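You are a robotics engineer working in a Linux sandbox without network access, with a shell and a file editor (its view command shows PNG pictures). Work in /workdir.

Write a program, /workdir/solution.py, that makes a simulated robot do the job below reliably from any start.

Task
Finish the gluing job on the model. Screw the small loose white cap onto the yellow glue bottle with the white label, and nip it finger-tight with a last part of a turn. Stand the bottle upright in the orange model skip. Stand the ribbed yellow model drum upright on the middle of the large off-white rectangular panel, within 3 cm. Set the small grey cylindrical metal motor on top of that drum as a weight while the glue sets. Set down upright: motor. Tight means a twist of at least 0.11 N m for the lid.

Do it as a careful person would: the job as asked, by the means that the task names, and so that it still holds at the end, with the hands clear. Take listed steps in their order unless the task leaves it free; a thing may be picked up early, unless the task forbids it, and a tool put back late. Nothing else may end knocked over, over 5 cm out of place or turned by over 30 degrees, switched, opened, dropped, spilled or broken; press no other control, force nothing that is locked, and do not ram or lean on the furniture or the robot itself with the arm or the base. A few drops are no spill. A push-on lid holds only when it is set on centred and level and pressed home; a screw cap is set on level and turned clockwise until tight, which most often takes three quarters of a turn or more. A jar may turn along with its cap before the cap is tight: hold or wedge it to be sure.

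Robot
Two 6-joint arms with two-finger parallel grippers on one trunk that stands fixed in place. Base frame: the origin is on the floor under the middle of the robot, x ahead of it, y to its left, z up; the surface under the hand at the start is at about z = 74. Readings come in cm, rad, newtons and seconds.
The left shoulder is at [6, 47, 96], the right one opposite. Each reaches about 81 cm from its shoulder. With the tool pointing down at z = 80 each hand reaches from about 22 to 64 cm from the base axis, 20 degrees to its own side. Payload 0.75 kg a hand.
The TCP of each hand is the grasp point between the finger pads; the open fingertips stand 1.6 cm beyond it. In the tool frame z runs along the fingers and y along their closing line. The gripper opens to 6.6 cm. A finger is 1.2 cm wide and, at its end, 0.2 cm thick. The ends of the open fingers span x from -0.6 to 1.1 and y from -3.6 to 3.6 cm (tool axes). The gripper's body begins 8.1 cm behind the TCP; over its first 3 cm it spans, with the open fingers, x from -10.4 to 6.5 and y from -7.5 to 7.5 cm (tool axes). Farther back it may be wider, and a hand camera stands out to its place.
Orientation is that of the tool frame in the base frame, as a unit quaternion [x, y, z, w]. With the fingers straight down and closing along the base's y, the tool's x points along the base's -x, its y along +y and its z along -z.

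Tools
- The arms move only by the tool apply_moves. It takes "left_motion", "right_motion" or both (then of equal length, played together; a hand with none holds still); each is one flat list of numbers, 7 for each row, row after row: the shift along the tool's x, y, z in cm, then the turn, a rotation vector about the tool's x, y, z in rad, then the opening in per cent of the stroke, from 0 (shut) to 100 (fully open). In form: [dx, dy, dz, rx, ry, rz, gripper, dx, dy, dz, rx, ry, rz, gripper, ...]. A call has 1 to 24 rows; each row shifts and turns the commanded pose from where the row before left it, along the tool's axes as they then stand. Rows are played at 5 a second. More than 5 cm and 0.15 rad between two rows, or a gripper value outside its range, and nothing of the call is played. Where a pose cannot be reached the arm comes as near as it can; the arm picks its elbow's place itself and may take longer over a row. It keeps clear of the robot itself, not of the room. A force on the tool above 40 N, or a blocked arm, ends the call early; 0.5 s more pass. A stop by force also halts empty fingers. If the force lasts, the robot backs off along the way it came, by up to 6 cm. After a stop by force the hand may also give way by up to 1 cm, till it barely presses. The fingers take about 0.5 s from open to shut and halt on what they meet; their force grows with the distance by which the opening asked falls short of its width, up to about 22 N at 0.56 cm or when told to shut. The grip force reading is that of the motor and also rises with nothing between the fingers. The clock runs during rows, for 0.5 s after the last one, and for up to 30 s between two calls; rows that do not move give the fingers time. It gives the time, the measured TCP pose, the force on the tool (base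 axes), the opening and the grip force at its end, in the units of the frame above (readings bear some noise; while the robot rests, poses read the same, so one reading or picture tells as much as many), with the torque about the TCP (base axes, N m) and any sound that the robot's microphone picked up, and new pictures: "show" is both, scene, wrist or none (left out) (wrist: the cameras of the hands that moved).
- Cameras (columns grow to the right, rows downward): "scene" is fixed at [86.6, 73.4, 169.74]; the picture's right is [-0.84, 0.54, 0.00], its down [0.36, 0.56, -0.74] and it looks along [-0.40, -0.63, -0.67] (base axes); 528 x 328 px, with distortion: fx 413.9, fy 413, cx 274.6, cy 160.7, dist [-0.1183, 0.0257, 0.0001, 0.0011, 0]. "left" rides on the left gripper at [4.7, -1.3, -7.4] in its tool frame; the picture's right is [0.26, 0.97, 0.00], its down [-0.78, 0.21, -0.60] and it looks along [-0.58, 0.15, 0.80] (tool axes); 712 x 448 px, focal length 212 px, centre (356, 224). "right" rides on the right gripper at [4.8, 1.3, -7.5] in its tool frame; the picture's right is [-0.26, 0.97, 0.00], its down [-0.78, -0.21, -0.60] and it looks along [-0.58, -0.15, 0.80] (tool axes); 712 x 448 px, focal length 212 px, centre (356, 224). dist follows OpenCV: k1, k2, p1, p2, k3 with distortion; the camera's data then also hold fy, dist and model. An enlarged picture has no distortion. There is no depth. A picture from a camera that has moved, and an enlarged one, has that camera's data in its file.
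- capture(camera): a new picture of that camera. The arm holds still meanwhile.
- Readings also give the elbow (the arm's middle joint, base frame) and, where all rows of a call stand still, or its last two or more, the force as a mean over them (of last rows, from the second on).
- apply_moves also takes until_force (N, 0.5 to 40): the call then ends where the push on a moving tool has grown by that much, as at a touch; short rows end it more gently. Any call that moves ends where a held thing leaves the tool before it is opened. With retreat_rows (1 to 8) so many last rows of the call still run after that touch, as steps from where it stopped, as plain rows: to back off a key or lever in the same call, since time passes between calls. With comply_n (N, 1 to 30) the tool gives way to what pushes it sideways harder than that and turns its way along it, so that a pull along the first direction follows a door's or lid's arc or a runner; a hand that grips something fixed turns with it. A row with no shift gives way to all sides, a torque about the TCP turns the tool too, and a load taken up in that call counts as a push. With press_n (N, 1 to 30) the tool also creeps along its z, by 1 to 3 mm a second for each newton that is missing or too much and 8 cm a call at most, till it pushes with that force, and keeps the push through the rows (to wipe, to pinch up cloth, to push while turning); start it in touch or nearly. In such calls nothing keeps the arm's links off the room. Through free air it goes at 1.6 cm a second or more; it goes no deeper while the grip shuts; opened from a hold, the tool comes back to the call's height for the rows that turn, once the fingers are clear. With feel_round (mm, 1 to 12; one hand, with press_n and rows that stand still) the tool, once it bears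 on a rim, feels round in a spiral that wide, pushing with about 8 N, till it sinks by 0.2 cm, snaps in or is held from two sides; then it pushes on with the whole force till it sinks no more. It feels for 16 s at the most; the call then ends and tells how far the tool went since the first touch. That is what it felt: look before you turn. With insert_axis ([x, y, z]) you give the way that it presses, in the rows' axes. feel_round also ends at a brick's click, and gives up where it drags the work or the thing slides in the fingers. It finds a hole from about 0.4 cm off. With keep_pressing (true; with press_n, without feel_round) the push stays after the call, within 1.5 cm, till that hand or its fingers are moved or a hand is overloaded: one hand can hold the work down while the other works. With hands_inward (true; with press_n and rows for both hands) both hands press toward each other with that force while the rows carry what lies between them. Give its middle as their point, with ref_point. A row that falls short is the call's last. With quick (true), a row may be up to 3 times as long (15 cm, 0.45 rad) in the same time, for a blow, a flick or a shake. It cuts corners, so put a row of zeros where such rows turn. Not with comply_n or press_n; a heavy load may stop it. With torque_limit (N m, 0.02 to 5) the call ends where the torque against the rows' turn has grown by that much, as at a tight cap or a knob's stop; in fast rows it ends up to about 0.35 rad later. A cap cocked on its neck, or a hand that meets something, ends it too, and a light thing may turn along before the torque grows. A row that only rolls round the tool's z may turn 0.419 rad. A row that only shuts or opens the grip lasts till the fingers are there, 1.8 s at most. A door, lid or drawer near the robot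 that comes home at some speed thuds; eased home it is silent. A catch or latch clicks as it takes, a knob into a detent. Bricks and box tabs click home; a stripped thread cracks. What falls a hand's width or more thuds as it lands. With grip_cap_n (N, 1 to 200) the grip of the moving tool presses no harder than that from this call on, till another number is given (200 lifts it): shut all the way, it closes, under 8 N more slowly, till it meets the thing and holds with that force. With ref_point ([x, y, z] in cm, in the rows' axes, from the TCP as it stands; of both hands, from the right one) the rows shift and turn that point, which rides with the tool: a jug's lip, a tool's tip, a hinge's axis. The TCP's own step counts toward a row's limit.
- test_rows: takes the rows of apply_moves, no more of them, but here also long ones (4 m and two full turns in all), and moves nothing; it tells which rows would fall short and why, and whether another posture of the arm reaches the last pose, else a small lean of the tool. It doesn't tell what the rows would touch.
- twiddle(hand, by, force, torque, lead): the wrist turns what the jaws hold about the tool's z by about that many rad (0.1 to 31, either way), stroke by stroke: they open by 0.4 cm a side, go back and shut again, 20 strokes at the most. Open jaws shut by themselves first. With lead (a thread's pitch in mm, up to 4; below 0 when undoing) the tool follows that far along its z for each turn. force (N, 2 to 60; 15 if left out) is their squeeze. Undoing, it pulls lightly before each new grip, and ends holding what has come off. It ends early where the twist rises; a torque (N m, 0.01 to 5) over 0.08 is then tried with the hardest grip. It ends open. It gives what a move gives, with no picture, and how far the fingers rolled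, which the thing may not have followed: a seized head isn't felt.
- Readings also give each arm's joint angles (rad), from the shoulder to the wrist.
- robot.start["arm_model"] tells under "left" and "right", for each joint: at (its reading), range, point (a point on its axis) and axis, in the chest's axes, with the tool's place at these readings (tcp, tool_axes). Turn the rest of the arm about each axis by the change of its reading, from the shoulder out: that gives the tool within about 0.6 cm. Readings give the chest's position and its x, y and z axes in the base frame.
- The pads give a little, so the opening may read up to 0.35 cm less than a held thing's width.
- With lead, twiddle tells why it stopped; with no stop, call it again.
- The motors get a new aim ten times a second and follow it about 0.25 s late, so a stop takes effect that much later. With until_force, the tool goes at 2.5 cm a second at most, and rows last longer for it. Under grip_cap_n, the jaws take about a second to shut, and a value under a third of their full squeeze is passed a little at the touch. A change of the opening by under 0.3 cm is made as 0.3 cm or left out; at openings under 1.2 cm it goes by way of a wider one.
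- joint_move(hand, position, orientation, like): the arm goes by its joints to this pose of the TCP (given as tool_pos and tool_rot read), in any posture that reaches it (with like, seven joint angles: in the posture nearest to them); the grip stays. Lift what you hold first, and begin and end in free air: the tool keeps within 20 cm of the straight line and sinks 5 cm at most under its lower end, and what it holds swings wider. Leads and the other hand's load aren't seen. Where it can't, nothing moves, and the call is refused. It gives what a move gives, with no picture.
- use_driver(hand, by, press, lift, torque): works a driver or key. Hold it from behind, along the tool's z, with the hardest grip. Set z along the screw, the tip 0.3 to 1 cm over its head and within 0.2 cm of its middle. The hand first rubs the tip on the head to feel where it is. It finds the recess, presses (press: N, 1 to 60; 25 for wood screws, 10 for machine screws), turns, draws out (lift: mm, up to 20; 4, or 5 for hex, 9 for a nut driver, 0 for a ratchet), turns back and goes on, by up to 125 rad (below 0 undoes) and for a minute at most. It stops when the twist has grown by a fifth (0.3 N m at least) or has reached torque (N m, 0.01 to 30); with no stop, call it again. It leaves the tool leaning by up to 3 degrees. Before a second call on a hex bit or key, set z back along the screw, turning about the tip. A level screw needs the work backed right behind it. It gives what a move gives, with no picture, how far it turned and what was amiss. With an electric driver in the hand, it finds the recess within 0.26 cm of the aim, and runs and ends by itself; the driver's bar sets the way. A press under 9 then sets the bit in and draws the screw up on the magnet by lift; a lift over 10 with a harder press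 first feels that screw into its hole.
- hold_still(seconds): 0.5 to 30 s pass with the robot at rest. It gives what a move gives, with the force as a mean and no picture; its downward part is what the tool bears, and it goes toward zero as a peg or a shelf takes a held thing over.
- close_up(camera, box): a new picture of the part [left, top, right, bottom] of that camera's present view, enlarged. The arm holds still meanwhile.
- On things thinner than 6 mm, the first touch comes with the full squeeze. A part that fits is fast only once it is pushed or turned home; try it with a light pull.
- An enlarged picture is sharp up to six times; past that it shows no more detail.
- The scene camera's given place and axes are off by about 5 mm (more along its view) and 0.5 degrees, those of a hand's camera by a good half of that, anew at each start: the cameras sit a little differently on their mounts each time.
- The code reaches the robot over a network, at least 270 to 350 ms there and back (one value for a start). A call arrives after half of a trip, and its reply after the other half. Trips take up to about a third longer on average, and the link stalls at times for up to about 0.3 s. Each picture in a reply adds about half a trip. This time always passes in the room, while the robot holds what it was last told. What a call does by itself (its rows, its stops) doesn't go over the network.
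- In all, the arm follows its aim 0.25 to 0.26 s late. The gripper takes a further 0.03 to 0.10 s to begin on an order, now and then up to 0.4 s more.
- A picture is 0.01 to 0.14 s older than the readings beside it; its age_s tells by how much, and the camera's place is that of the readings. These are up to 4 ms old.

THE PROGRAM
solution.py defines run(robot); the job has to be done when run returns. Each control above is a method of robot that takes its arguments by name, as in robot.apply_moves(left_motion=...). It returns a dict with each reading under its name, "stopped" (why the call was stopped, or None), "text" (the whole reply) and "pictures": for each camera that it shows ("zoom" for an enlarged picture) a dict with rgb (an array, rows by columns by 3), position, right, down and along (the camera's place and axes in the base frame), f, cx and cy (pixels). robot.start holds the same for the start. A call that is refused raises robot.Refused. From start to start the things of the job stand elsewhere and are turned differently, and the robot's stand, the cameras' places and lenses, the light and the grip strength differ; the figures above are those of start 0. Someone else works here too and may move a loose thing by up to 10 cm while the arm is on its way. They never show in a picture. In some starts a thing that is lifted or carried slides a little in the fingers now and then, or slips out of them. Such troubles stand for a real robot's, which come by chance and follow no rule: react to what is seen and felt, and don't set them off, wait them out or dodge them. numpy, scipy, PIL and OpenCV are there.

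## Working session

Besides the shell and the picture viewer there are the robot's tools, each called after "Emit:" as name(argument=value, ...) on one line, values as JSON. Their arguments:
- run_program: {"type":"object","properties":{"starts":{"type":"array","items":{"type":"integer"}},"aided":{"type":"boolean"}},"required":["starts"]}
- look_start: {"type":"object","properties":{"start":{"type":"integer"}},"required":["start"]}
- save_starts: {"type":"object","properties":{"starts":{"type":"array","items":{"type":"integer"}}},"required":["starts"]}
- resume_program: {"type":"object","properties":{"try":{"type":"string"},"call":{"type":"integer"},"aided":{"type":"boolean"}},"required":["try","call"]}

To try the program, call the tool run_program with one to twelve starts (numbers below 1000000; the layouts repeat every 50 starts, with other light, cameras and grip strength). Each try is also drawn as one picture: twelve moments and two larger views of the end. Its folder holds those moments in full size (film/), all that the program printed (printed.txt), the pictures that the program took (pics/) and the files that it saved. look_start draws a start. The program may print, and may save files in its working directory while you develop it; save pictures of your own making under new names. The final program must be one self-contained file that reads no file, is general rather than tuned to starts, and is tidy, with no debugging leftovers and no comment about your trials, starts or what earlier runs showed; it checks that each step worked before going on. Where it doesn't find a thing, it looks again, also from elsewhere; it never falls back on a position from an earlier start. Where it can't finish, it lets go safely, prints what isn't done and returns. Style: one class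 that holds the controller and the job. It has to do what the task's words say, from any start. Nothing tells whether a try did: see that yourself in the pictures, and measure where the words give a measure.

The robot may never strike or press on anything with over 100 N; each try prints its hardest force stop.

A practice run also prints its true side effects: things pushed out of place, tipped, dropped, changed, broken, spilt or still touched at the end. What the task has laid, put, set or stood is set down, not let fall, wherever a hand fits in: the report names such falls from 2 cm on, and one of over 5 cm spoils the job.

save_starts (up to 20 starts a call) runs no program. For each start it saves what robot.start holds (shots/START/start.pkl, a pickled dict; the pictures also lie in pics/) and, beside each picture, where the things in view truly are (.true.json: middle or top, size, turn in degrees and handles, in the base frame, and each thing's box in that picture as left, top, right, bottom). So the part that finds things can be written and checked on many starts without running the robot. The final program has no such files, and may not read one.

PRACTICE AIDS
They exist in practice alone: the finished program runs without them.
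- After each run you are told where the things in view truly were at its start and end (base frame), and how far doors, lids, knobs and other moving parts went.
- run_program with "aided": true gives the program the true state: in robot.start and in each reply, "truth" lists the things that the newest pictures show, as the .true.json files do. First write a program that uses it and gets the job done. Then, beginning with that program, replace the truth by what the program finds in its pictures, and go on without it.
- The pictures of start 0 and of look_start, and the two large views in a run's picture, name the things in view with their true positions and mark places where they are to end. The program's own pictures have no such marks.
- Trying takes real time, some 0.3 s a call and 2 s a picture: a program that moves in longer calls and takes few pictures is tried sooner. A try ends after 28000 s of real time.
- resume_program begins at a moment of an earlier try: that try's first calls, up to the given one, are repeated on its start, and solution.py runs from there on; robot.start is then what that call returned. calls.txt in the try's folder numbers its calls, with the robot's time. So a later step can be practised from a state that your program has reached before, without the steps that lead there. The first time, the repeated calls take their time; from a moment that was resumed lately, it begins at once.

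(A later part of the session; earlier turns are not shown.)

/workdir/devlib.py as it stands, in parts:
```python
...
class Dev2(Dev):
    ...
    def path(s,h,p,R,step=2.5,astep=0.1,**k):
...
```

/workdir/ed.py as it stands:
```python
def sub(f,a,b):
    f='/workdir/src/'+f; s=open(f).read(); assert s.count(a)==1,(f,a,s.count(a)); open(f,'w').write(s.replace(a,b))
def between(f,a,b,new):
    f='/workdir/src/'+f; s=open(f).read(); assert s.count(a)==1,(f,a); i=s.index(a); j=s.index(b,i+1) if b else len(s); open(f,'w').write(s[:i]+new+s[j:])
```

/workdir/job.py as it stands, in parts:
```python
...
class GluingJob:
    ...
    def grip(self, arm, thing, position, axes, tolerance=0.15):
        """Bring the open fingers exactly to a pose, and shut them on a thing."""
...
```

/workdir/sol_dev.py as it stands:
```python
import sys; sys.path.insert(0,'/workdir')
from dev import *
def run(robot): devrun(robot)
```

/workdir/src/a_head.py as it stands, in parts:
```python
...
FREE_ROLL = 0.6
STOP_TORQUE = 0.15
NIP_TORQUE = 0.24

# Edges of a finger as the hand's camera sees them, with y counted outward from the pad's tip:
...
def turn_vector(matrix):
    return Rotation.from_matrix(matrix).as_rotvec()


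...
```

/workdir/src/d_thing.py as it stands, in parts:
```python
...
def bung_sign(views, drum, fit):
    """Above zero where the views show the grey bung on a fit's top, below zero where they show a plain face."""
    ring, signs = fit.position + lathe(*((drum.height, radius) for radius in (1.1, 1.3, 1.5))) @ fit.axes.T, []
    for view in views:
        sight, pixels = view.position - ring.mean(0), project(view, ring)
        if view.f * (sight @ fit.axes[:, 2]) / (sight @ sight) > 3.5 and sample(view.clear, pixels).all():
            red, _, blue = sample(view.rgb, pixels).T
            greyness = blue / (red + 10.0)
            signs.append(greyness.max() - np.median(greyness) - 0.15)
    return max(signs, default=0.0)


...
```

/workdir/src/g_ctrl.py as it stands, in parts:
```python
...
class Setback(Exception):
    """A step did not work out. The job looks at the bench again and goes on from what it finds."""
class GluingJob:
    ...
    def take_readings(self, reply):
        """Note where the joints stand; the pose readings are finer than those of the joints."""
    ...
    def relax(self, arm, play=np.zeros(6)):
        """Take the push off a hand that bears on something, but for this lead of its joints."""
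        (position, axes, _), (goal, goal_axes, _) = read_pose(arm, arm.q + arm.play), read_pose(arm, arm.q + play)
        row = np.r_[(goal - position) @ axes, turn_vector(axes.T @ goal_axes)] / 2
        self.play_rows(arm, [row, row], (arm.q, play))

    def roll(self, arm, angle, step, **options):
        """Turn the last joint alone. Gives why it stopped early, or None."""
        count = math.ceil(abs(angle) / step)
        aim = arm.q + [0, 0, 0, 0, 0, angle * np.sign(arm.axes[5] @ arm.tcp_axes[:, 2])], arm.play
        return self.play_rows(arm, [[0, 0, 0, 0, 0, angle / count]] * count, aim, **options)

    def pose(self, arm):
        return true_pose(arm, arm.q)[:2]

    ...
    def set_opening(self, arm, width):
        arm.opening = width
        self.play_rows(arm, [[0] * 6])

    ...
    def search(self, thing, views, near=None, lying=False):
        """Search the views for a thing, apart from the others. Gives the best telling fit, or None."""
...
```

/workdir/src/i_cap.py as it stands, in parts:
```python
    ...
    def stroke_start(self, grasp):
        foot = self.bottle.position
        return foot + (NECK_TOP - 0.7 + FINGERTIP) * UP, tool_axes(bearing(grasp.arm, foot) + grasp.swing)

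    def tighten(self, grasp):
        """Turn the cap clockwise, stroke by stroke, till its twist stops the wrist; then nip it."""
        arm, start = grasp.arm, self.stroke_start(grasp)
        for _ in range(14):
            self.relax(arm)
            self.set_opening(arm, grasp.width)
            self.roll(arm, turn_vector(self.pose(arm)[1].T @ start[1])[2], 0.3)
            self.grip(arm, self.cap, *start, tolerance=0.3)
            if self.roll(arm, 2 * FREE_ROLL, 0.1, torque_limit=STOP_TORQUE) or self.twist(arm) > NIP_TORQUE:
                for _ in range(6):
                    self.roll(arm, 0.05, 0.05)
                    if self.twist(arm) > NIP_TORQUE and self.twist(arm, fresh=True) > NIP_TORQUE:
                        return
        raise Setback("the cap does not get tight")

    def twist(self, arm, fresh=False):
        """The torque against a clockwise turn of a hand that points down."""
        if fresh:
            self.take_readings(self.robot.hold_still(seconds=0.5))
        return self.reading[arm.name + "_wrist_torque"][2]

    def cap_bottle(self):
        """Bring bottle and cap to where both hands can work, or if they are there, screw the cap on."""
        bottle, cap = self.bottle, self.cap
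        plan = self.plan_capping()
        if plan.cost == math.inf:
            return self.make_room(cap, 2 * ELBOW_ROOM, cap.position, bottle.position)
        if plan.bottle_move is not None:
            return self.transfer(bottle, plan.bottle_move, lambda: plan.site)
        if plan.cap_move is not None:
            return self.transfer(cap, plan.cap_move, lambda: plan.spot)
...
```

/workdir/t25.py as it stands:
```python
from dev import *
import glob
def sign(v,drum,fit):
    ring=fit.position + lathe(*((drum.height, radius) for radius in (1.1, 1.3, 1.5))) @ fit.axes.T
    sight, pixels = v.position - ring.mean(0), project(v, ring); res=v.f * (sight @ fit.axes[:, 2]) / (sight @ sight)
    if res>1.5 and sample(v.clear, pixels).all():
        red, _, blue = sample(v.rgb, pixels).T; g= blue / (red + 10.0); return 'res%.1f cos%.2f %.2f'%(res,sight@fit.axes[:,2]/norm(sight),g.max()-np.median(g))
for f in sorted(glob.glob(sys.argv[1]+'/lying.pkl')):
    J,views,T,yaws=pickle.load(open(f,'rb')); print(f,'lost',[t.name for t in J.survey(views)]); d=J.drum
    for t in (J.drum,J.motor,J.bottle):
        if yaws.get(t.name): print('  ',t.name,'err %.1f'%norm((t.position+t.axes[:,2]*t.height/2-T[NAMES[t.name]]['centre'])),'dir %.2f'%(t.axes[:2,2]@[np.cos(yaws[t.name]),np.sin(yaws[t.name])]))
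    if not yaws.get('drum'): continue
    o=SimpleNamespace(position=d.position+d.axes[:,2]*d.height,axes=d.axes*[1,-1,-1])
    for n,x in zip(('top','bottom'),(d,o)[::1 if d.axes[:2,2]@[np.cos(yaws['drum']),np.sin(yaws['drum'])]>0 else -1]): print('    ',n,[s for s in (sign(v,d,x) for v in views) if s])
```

Emit:
run_program(starts=[3,5,8,10,12], aided=true)

```text
start 3: the program ran to its end; ended at 887 s after 476 calls; force stops 0; side effects: none; picture: runs/046_start3/film.png
truly, at the start (base frame, cm): glue bottle middle [39.7, -16.7, 78.9], turned -26.0 degrees; model skip middle [50.1, -16.8, 76.3], turned 12.0 degrees; yellow model drum middle [45.5, -28.3, 77.1], turned 31.0 degrees; spare floor panel middle [45.3, 24.5, 74.4], turned -180.0 degrees; drive motor middle [35.9, 10.4, 76.8], turned -97.0 degrees; lid middle [49.0, 2.0, 74.8], turned -90.0 degrees
truly, at the end (base frame, cm): glue bottle middle [49.1, -17.3, 79.3], turned -40.0 degrees; model skip middle [50.1, -16.8, 76.3], turned 12.0 degrees; yellow model drum middle [45.4, 24.4, 77.9], turned 101.0 degrees; spare floor panel middle [45.3, 24.5, 74.4], turned -180.0 degrees; drive motor middle [45.5, 24.5, 83.9], turned 123.0 degrees; near cab door middle [27.5, -74.5, 89.9], turned to 0.0 degrees (shut 0.0, open 80.0); lid middle [49.1, -17.3, 83.7], turned 122.0 degrees; stray screw middle [51.4, 34.3, 74.2], turned -111.0 degrees; spare wheel middle [57.0, -44.5, 75.1], turned -90.0 degrees; far cab door middle [44.9, -74.5, 89.9], turned to 0.0 degrees (shut 0.0, open 80.0); loading ramp middle [57.0, 47.7, 74.6], turned -90.0 degrees; truck front wheels middle [36.2, -76.5, 78.3], turned to -0.0 degrees (shut 0.0, open 360.0); green battery middle [58.0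, -55.0, 75.0], turned -86.0 degrees; model truck middle [36.2, -95.7, 88.5], turned -90.0 degrees
truly, parts that move: near cab door turns from 0 (shut) to 80 (open) degrees: 0 at the start, 0 to 0 on the way, 0 at the end; far cab door turns from 0 (shut) to 80 (open) degrees: 0 at the start, 0 to 0 on the way, 0 at the end; truck front wheels turns from 0 (shut) to 360 (open) degrees: -0 at the start, -0 to -0 on the way, -0 at the end
pushed motor toward -94 motor [33.3, 4.3] z[73.8, 77.9] yaw -3.0 tilt 90 
pushed bottle toward -155 bottle [37.7, -3.9] z[73.5, 78.5] yaw 114.0 tilt 90 
lost []
saved toppled.pkl at call 97
drum [ 45.24 -28.72  77.15] 0 | drum [45.5, -28.3] z[74.0, 80.3] yaw 31.0 tilt 0 
motor [33.01  4.09 75.84] -93 | motor [33.3, 4.3] z[73.8, 77.9] yaw -3.0 tilt 90 
bottle [37.47 -4.18 76.02] -156 | bottle [37.7, -3.9] z[73.5, 78.5] yaw 114.0 tilt 90 
!! set_down @123: the bottle is not where it was | take_stock@147 | lay_down@166 | stand_up motor@166 | !! set_down @195: the motor is not where it was | take_stock@219 | bottle r l0 c0.2 [42. -4.]>[30. -2.] | cap l l20 c1.1 [49.  2.]>[32. 10.] | set_cap_on@304 | tighten@338 cap-285 bottle-1 T0.40 | bottle r l0 c0.0 [30. -2.]>[ 50. -17.] | drum r l0 c0.0 [ 45. -29.]>[30. -4.] | drum l l0 c0.3 [30. -4.]>[45. 24.] | motor l l0 c0.0 [34.  4.]>[45. 24.] | take_stock@476
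open: []

start 5: the program ran to its end; ended at 822 s after 461 calls; force stops 0; side effects: drum tipped; picture: runs/046_start5/film.png
truly, at the start (base frame, cm): glue bottle middle [47.2, -13.7, 78.9], turned 155.0 degrees; model skip middle [58.0, -24.5, 76.3], turned 0.0 degrees; yellow model drum middle [44.1, -27.5, 77.1], turned -90.0 degrees; spare floor panel middle [41.5, 17.3, 74.4], turned 81.0 degrees; drive motor middle [32.8, -4.2, 76.8], turned -74.0 degrees; lid middle [49.0, -3.0, 74.8], turned -90.0 degrees; stray screw middle [53.2, -30.7, 74.2], turned -106.0 degrees; stray screw middle [51.4, 29.3, 74.2], turned -111.0 degrees; paint brush middle [66.4, 4.1, 74.5], turned 5.0 degrees; paint stirrer middle [69.1, 8.4, 74.4], turned -10.0 degrees; model timber middle [63.5, -38.8, 74.7], turned -85.0 degrees; model timber middle [66.0, -32.5, 74.7], turned -104.0 degrees; yellow duster middle [67.3, -9.4, 74.0], its own corners [[57.3, 1.0, 74.1], [56.7, -18.8, 74.1], [76.6, -19.4, 74.2], [77.2, 0.3, 74.1]], 100% lying open; spare wheel middle [57.0, -49.5, 75.1], turned -90.0 degrees; cup of nuts middle [70.5, -23.5, 77.0], turned -90.0 degrees
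truly, at the end (base frame, cm): glue bottle middle [57.8, -24.6, 79.3], turned 138.0 degrees; model skip middle [58.0, -24.5, 76.3], turned 0.0 degrees; yellow model drum middle [41.8, 17.4, 77.9], turned -123.0 degrees; spare floor panel middle [41.5, 17.3, 74.4], turned 81.0 degrees; drive motor middle [41.8, 17.4, 83.9], turned 67.0 degrees; stray screw middle [53.2, -30.7, 74.2], turned -106.0 degrees; lid middle [57.8, -24.6, 83.7], turned -116.0 degrees; near cab door middle [27.5, -79.5, 89.9], turned to 0.0 degrees (shut 0.0, open 80.0); loading ramp middle [57.0, 42.7, 74.6], turned -90.0 degrees; spare wheel middle [57.0, -49.5, 75.1], turned -90.0 degrees
truly, parts that move: near cab door turns from 0 (shut) to 80 (open) degrees: 0 at the start, 0 to 0 on the way, 0 at the end
pushed drum toward -69 drum [37.6, -15.7] z[73.1, 79.1] yaw -160.0 tilt 90 
pushed motor toward 155 motor [30.2, -4.2] z[73.6, 78.1] yaw 65.0 tilt 90 
lost []
saved toppled.pkl at call 89
drum [ 37.8  -16.03  76.1 ] 110 | drum [37.6, -15.7] z[73.1, 79.1] yaw -160.0 tilt 90 
motor [30.26 -4.35 75.84] 155 | motor [30.2, -4.2] z[73.6, 78.1] yaw 65.0 tilt 90 
bottle [ 47.46 -14.    78.9 ] 0 | bottle [47.2, -13.7] z[74.0, 83.8] yaw 155.0 tilt 0 
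stand_up drum@115 | lay_down@137 | stand_up motor@137 | !! set_down @162: the motor is not where it was | take_stock@186 | bottle r l0 c0.3 [ 47. -14.]>[ 32. -14.] | !! pick_up @198: the bottle has slid in the fingers | take_stock@229 | cap r l42 c3.6 [49. -3.]>[ 44. -28.] | set_cap_on@291 | tighten@328 cap-353 bottle0 T0.34 | bottle r l0 c0.5 [ 48. -12.]>[ 58. -25.] | drum r l0 c0.0 [ 38. -18.]>[30. -4.] | drum l l0 c0.2 [30. -4.]>[42. 17.] | motor l l0 c0.0 [32.  2.]>[42. 18.] | take_stock@461
open: []

start 8: the program ran to its end; ended at 836 s after 474 calls; force stops 0; side effects: none; picture: runs/046_start8/film.png
truly, at the start (base frame, cm): glue bottle middle [44.9, -1.9, 78.9], turned -149.0 degrees; model skip middle [63.0, -14.5, 76.3], turned 0.0 degrees; yellow model drum middle [52.0, -15.7, 77.1], turned 133.0 degrees; spare floor panel middle [49.1, 19.9, 74.4], turned -82.0 degrees; drive motor middle [36.9, -3.7, 76.8], turned 177.0 degrees; lid middle [54.0, 7.0, 74.8], turned -90.0 degrees
truly, at the end (base frame, cm): glue bottle middle [63.2, -14.5, 79.3], turned 75.0 degrees; model skip middle [63.0, -14.5, 76.3], turned 0.0 degrees; yellow model drum middle [49.2, 19.8, 77.9], turned 166.0 degrees; spare floor panel middle [49.1, 19.9, 74.4], turned -81.0 degrees; drive motor middle [49.2, 19.7, 83.9], turned -123.0 degrees; near cab door middle [32.5, -69.5, 89.9], turned to 0.0 degrees (shut 0.0, open 80.0); far cab door middle [49.9, -69.5, 89.9], turned to 0.0 degrees (shut 0.0, open 80.0); truck front wheels middle [41.2, -71.5, 78.3], turned to -0.0 degrees (shut 0.0, open 360.0); model truck middle [41.2, -90.7, 88.5], turned -90.0 degrees; stray screw middle [59.1, -33.1, 74.2], turned 20.0 degrees
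truly, parts that move: near cab door turns from 0 (shut) to 80 (open) degrees: 0 at the start, 0 to 0 on the way, 0 at the end; far cab door turns from 0 (shut) to 80 (open) degrees: 0 at the start, 0 to 0 on the way, 0 at the end; truck front wheels turns from 0 (shut) to 360 (open) degrees: -0 at the start, -0 to -0 on the way, -0 at the end
pushed motor toward 108 motor [36.3, -4.8] z[73.3, 78.5] yaw -163.0 tilt 90 
pushed bottle toward -51 bottle [32.3, 3.2] z[73.3, 78.7] yaw 39.0 tilt 90 
lost []
saved toppled.pkl at call 91
drum [ 52.16 -15.72  77.15] 0 | drum [52.0, -15.7] z[74.0, 80.3] yaw 133.0 tilt 0 
motor [36.22 -4.59 75.84] 108 | motor [36.3, -4.8] z[73.3, 78.5] yaw -163.0 tilt 90 
bottle [31.75  3.23 76.02] -54 | bottle [31.8, 2.8] z[73.1, 78.9] yaw 37.0 tilt 89 
!! set_down @121: the bottle is not where it was | take_stock@145 | lay_down@166 | stand_up motor@166 | !! set_down @194: the motor is not where it was | take_stock@217 | cap l l20 c1.3 [54.  7.]>[38. 22.] | set_cap_on@275 | tighten@306 cap-283 bottle-1 T0.52 | bottle r l28 c1.7 [36. 10.]>[ 63. -14.] | drum r l10 c0.5 [ 52. -16.]>[36.  2.] | !! pick_up @349: the drum has been moved | take_stock@371 | drum r l0 c0.1 [ 45. -17.]>[36. -2.] | drum l l0 c0.5 [36. -2.]>[49. 20.] | motor l l35 c2.0 [ 42. -10.]>[49. 21.] | take_stock@474
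open: []

start 10: the program ran to its end; ended at 863 s after 463 calls; force stops 0; side effects: none; picture: runs/046_start10/film.png
truly, at the start (base frame, cm): glue bottle middle [43.3, -2.4, 78.9], turned -82.0 degrees; model skip middle [58.0, -24.5, 76.3], turned 0.0 degrees; yellow model drum middle [27.0, -25.4, 77.1], turned -7.0 degrees; spare floor panel middle [41.7, 10.8, 74.4], turned 10.0 degrees; drive motor middle [42.2, -13.3, 76.8], turned 131.0 degrees; lid middle [49.0, -3.0, 74.8], turned -90.0 degrees; stray screw middle [53.0, 10.5, 74.2], turned -35.0 degrees; model timber middle [63.5, -38.8, 74.7], turned -85.0 degrees; model timber middle [66.0, -32.5, 74.7], turned -104.0 degrees; spare wheel middle [57.0, -49.5, 75.1], turned -90.0 degrees; model timber middle [65.0, -41.0, 74.7], turned -86.0 degrees; cup of nuts middle [70.5, -23.5, 77.0], turned -90.0 degrees; paint brush middle [66.4, 4.1, 74.5], turned 5.0 degrees
truly, at the end (base frame, cm): glue bottle middle [57.8, -24.3, 79.3], turned 11.0 degrees; model skip middle [58.0, -24.5, 76.3], turned 0.0 degrees; yellow model drum middle [41.8, 11.0, 77.9], turned -99.0 degrees; spare floor panel middle [41.7, 11.0, 74.4], turned 10.0 degrees; drive motor middle [41.7, 10.8, 83.9], turned 145.0 degrees; stray screw middle [51.4, 29.3, 74.2], turned -111.0 degrees; stray screw middle [53.2, -30.7, 74.2], turned -106.0 degrees; lid middle [57.8, -24.3, 83.8], turned -103.0 degrees; near cab door middle [27.5, -79.5, 89.9], turned to 0.0 degrees (shut 0.0, open 80.0); loading ramp middle [57.0, 42.7, 74.6], turned -90.0 degrees; spare wheel middle [57.0, -49.5, 75.1], turned -90.0 degrees
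truly, parts that move: near cab door turns from 0 (shut) to 80 (open) degrees: 0 at the start, 0 to 0 on the way, 0 at the end
pushed bottle toward 71 bottle [40.4, -7.6] z[73.4, 78.4] yaw 156.0 tilt 91 
no way the right hand does not get to the motor
pushed drum toward -122 drum [41.0, -22.3] z[73.2, 79.1] yaw 148.0 tilt 90 
lost []
saved toppled.pkl at call 122
drum [ 40.77 -22.48  76.1 ] -122 | drum [41.0, -22.3] z[73.2, 79.1] yaw 148.0 tilt 90 
motor [ 41.87 -13.49  76.8 ] 0 | motor [42.1, -13.3] z[74.0, 79.6] yaw 130.0 tilt 0 
bottle [38.47 -7.86 76.02] 62 | bottle [38.7, -7.7] z[73.5, 78.5] yaw 152.0 tilt 90 
lay_down@141 | stand_up drum@141 | stand_up drum@168 | !! lay_down @189: the bottle is not where it was | take_stock@212 | !! set_down @239: the bottle is not where it was | take_stock@263 | cap r l10 c1.0 [49. -3.]>[ 30. -12.] | set_cap_on@319 | tighten@344 cap-272 bottle-1 T0.25 | bottle r l0 c0.1 [36. -4.]>[ 58. -25.] | drum r l42 c2.2 [ 40. -22.]>[41. 11.] | motor r l28 c2.4 [ 42. -13.]>[42. 11.] | take_stock@463
open: []

start 12: the program ran to its end; ended at 528 s after 279 calls; force stops 0; side effects: none; picture: runs/046_start12/film.png
truly, at the start (base frame, cm): glue bottle middle [47.6, -3.4, 78.9], turned -141.0 degrees; model skip middle [58.0, -19.5, 76.3], turned 0.0 degrees; yellow model drum middle [30.1, -8.6, 77.1], turned 131.0 degrees; spare floor panel middle [35.9, 11.8, 74.4], turned -168.0 degrees; drive motor middle [36.8, -7.2, 76.8], turned 2.0 degrees; lid middle [49.0, 2.0, 74.8], turned -90.0 degrees
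truly, at the end (base frame, cm): glue bottle middle [58.0, -19.3, 79.3], turned -159.0 degrees; model skip middle [58.0, -19.5, 76.3], turned 0.0 degrees; yellow model drum middle [36.1, 11.4, 77.9], turned 142.0 degrees; spare floor panel middle [35.9, 11.8, 74.4], turned -168.0 degrees; drive motor middle [36.1, 11.5, 83.9], turned 13.0 degrees; near cab door middle [27.5, -74.5, 89.9], turned to 0.0 degrees (shut 0.0, open 80.0); far cab door middle [44.9, -74.5, 89.9], turned to 0.0 degrees (shut 0.0, open 80.0); loading ramp middle [57.0, 47.7, 74.6], turned -90.0 degrees; stray screw middle [53.2, -25.7, 74.2], turned -106.0 degrees; spare wheel middle [57.0, -44.5, 75.1], turned -90.0 degrees; lid middle [58.0, -19.3, 83.8], turned -110.0 degrees; truck front wheels middle [36.2, -76.5, 78.3], turned to -0.0 degrees (shut 0.0, open 360.0)
truly, parts that move: near cab door turns from 0 (shut) to 80 (open) degrees: 0 at the start, 0 to 0 on the way, 0 at the end; far cab door turns from 0 (shut) to 80 (open) degrees: 0 at the start, 0 to 0 on the way, 0 at the end; truck front wheels turns from 0 (shut) to 360 (open) degrees: -0 at the start, -0 to -0 on the way, -0 at the end
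no way drum
no way motor
no way bottle
lost []
saved toppled.pkl at call 42
drum [30.88 -8.61 77.15] 0 | drum [30.1, -8.6] z[74.0, 80.3] yaw 131.0 tilt 0 
motor [37.57 -7.11 76.8 ] 0 | motor [36.8, -7.2] z[74.0, 79.6] yaw 2.0 tilt 0 
bottle [48.28 -3.24 78.9 ] 0 | bottle [47.6, -3.4] z[74.0, 83.8] yaw -141.0 tilt 0 
bottle r l10 c0.7 [48. -3.]>[36.  0.] | cap r l20 c1.8 [50.  2.]>[ 48. -10.] | set_cap_on@123 | tighten@147 cap-264 bottle0 T0.27 | bottle r l10 c0.5 [36.  0.]>[ 59. -19.] | drum l l10 c1.2 [31. -9.]>[36. 12.] | !! pick_up @189: the drum has been moved | take_stock@210 | drum l l28 c1.8 [ 30. -15.]>[36. 12.] | motor l l20 c1.0 [38. -7.]>[37. 12.] | take_stock@279
open: []
```

```bash
cd /workdir && python3 t25.py 'runs/046*'; python3 - <<'E'
import glob,re
for f in sorted(glob.glob('runs/0[3-9]*/log.txt')):
    L=[l for l in open(f) if l.startswith('    roll ')]
    if not L: continue
    P=[(float(re.search(r'roll (\S+)',l)[1]),'stop' in l,float(re.search(r' T (\S+)',l)[1]),float(re.search(r'\[\s*(\S+?)\.',l)[1]),float(re.search(r'grip (\S+)',l)[1])) for l in L]
    free=[p[2] for p in P if p[0]>1 and not p[1]]; nip=[(p[2],int(p[3])) for p in P if p[0]==0.05]
    if free: print(f[5:-8],'g%.0f'%P[-1][4],'free %.2f/%.2f'%(sum(free)/len(free),max(free)),' '.join('%.2f@%d'%(t,-a) for t,a in nip))
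E
```

```text
runs/046_start10/lying.pkl lost []
   drum err 0.3 dir 1.00
   bottle err 0.3 dir 0.99
     top []
     bottom ['res10.8 cos0.74 0.07', 'res9.3 cos0.74 0.05']
runs/046_start12/lying.pkl lost []
runs/046_start3/lying.pkl lost []
   motor err 0.4 dir 1.00
   bottle err 0.4 dir 1.00
runs/046_start5/lying.pkl lost []
   drum err 0.4 dir -1.00
   motor err 0.2 dir 1.00
     top []
     bottom ['res3.0 cos0.59 0.03', 'res3.1 cos0.72 0.02', 'res1.7 cos0.28 0.20', 'res3.4 cos0.25 0.11', 'res2.8 cos0.25 0.10', 'res2.7 cos0.25 0.11', 'res1.8 cos0.25 0.15']
runs/046_start8/lying.pkl lost []
   motor err 0.2 dir 1.00
   bottle err 0.4 dir 1.00
030_start10 g33 free 0.04/0.10 0.26@0 0.23@0 0.25@0
030_start11 g21 free 0.09/0.18 0.38@0
030_start12 g24 free 0.07/0.23 0.25@0
030_start13 g33 free 0.04/0.09 0.20@0 0.18@0 0.22@0 0.52@0
030_start5 g27 free 0.08/0.11 0.18@0 0.22@0 0.16@0 0.26@0
030_start6 g29 free 0.10/0.25 0.28@0
030_start8 g24 free -0.01/-0.01 
030_start9 g22 free 0.05/0.08 0.20@0 0.28@0
032_start14 g33 free 0.06/0.16 0.17@0 0.17@0 0.37@0
032_start15 g33 free 0.09/0.11 0.22@0 0.22@0 0.40@0
032_start17 g24 free 0.05/0.12 0.30@0
032_start18 g33 free 0.03/0.07 0.35@0
032_start19 g23 free 0.08/0.21 0.37@0
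032_start20 g32 free 0.11/0.25 0.18@0 0.23@0 0.23@0 0.24@0 0.58@0
032_start8 g24 free 0.07/0.17 0.26@0 0.38@0
033_start15 g33 free 0.04/0.06 0.48@0
033_start16 g33 free 0.10/0.21 0.22@0 0.46@0
033_start19 g23 free 0.11/0.23 0.23@0 0.20@0 0.33@0
033_start22 g34 free 0.04/0.09 0.39@0
033_start23 g20 free 0.08/0.14 0.28@0
033_start25 g21 free 0.09/0.15 0.20@0 0.36@0
036_start21 g26 free 0.08/0.25 0.41@0
036_start24 g23 free 0.09/0.11 0.27@0
036_start26 g33 free 0.04/0.09 0.31@0
036_start27 g23 free 0.07/0.10 0.24@0 0.29@0
036_start28 g32 free 0.06/0.08 0.09@0 0.21@0 0.24@0 0.28@0
036_start29 g29 free 0.08/0.17 0.40@0
036_start30 g24 free 0.05/0.06 0.25@0 0.28@0
036_start31 g25 free 0.03/0.09 0.18@0 0.19@0 0.18@0 0.39@0
036_start32 g22 free 0.03/0.09 0.19@0 0.29@0
036_start33 g29 free 0.05/0.14 0.29@0 0.39@0
037_start34 g33 free 0.07/0.10 0.25@267 0.23@270 0.38@272
037_start35 g20 free 0.09/0.18 0.30@287
037_start36 g31 free 0.06/0.13 0.47@270
037_start38 g31 free 0.06/0.06 0.22@262 0.30@265
037_start39 g32 free 0.07/0.15 0.26@282 0.34@285
037_start50 g34 free 0.12/0.21 0.30@286
037_start51 g33 free 0.05/0.07 0.45@267
037_start52 g25 free 0.05/0.06 0.23@268 0.30@269
037_start53 g21 free 0.05/0.13 0.21@268 0.28@270
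040_start37 g34 free 0.02/0.06 0.45@268
040_start50 g33 free 0.09/0.11 0.21@276 0.25@278 0.23@282 0.31@284
040_start54 g33 free 0.12/0.25 0.22@275 0.22@278 0.44@280
040_start55 g22 free 0.09/0.10 0.24@266 0.28@269 0.29@271 0.40@271
040_start56 g33 free 0.04/0.09 0.17@337 0.31@337
040_start57 g33 free 0.04/0.06 0.18@263 0.22@266 0.52@267
040_start58 g28 free 0.07/0.09 0.15@392 0.29@394
040_start59 g31 free 0.10/0.19 0.46@287
043_start1 g26 free 0.08/0.12 0.21@285 0.20@288 0.35@290
046_start10 g33 free 0.05/0.07 0.26@272
046_start12 g24 free 0.07/0.10 0.29@264
046_start3 g27 free 0.11/0.19 0.44@285
046_start5 g27 free 0.08/0.16 0.24@348 0.22@351 0.36@353
046_start8 g24 free 0.08/0.24 0.21@284 0.55@283
```

```bash
cd /workdir && cat > /tmp/e8.py <<'E'
import sys; sys.path.insert(0,'/workdir')
from ed import *
sub('d_thing.py','> 3.5 and sample','> 2.5 and sample')
sub('d_thing.py','np.median(greyness) - 0.15','np.median(greyness) - 0.14')
sub('a_head.py','''STOP_TORQUE = 0.15
NIP_TORQUE = 0.24
''','''# Twists in N m, with the wrist's own friction: the growth that ends a stroke, the least that counts as
# tight, and the most that a nip goes to.
STOP_TORQUE, TIGHT_TORQUE, FIRM_TORQUE = 0.15, 0.22, 0.32
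''')
between('i_cap.py','    def tighten','    def cap_bottle','''    def tighten(self, grasp):
        """Turn the cap clockwise, stroke by stroke, till its twist stops the wrist; then nip it with a fresh grip."""
        arm, start, snug = grasp.arm, self.stroke_start(grasp), False
        for _ in range(16):
            self.relax(arm)
            self.set_opening(arm, grasp.width)
            self.roll(arm, turn_vector(self.pose(arm)[1].T @ start[1])[2], 0.3)
            self.grip(arm, self.cap, *start, tolerance=0.3)
            if not snug:
                snug = self.roll(arm, 2 * FREE_ROLL, 0.1, torque_limit=STOP_TORQUE) or self.twist(arm) > TIGHT_TORQUE
            elif self.nip(arm):
                return
            else:
                snug = False
        raise Setback("the cap does not get tight")

    def nip(self, arm):
        """Turn on in small steps till the twist is firm or the fingers slip. Gives whether the cap is tight."""
        for _ in range(10):
            self.roll(arm, 0.035, 0.035)
            if self.twist(arm) > FIRM_TORQUE:
                break
        self.take_readings(self.robot.hold_still(seconds=0.5))
        return self.twist(arm) > TIGHT_TORQUE

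    def twist(self, arm):
        """The torque against a clockwise turn of a hand that points down."""
        return self.reading[arm.name + "_wrist_torque"][2]

''')
E
python3 /tmp/e8.py; sh build.sh; python3 t25.py 'runs/04[236]*' | grep drum; cp sol_dev.py solution.py; cat > nips.py <<'E'
import glob,re,sys
for f in sorted(glob.glob(sys.argv[1]+'/log.txt')):
    L=[l for l in open(f) if l.startswith('    roll ')]
    P=[(float(re.search(r'roll (\S+)',l)[1]),'stop' in l,float(re.search(r' T (\S+)',l)[1]),float(re.search(r'\[\s*(\S+?)\.',l)[1]),float(re.search(r'grip (\S+)',l)[1])) for l in L]
    if P: print(f[5:-8],'g%.0f'%P[-1][4],' '.join(('S' if s else 'F' if a>1 else '')+'%d@%d'%(100*t,-c) for a,s,t,c,g in P if g>10))
E
```

```text
   drum err 0.6 dir 1.00
   drum err 0.6 dir 1.00
   drum err 0.5 dir 1.00
   drum err 0.6 dir 1.00
   drum err 0.2 dir 1.00
   drum err 0.3 dir 1.00
   drum err 0.4 dir 1.00
```

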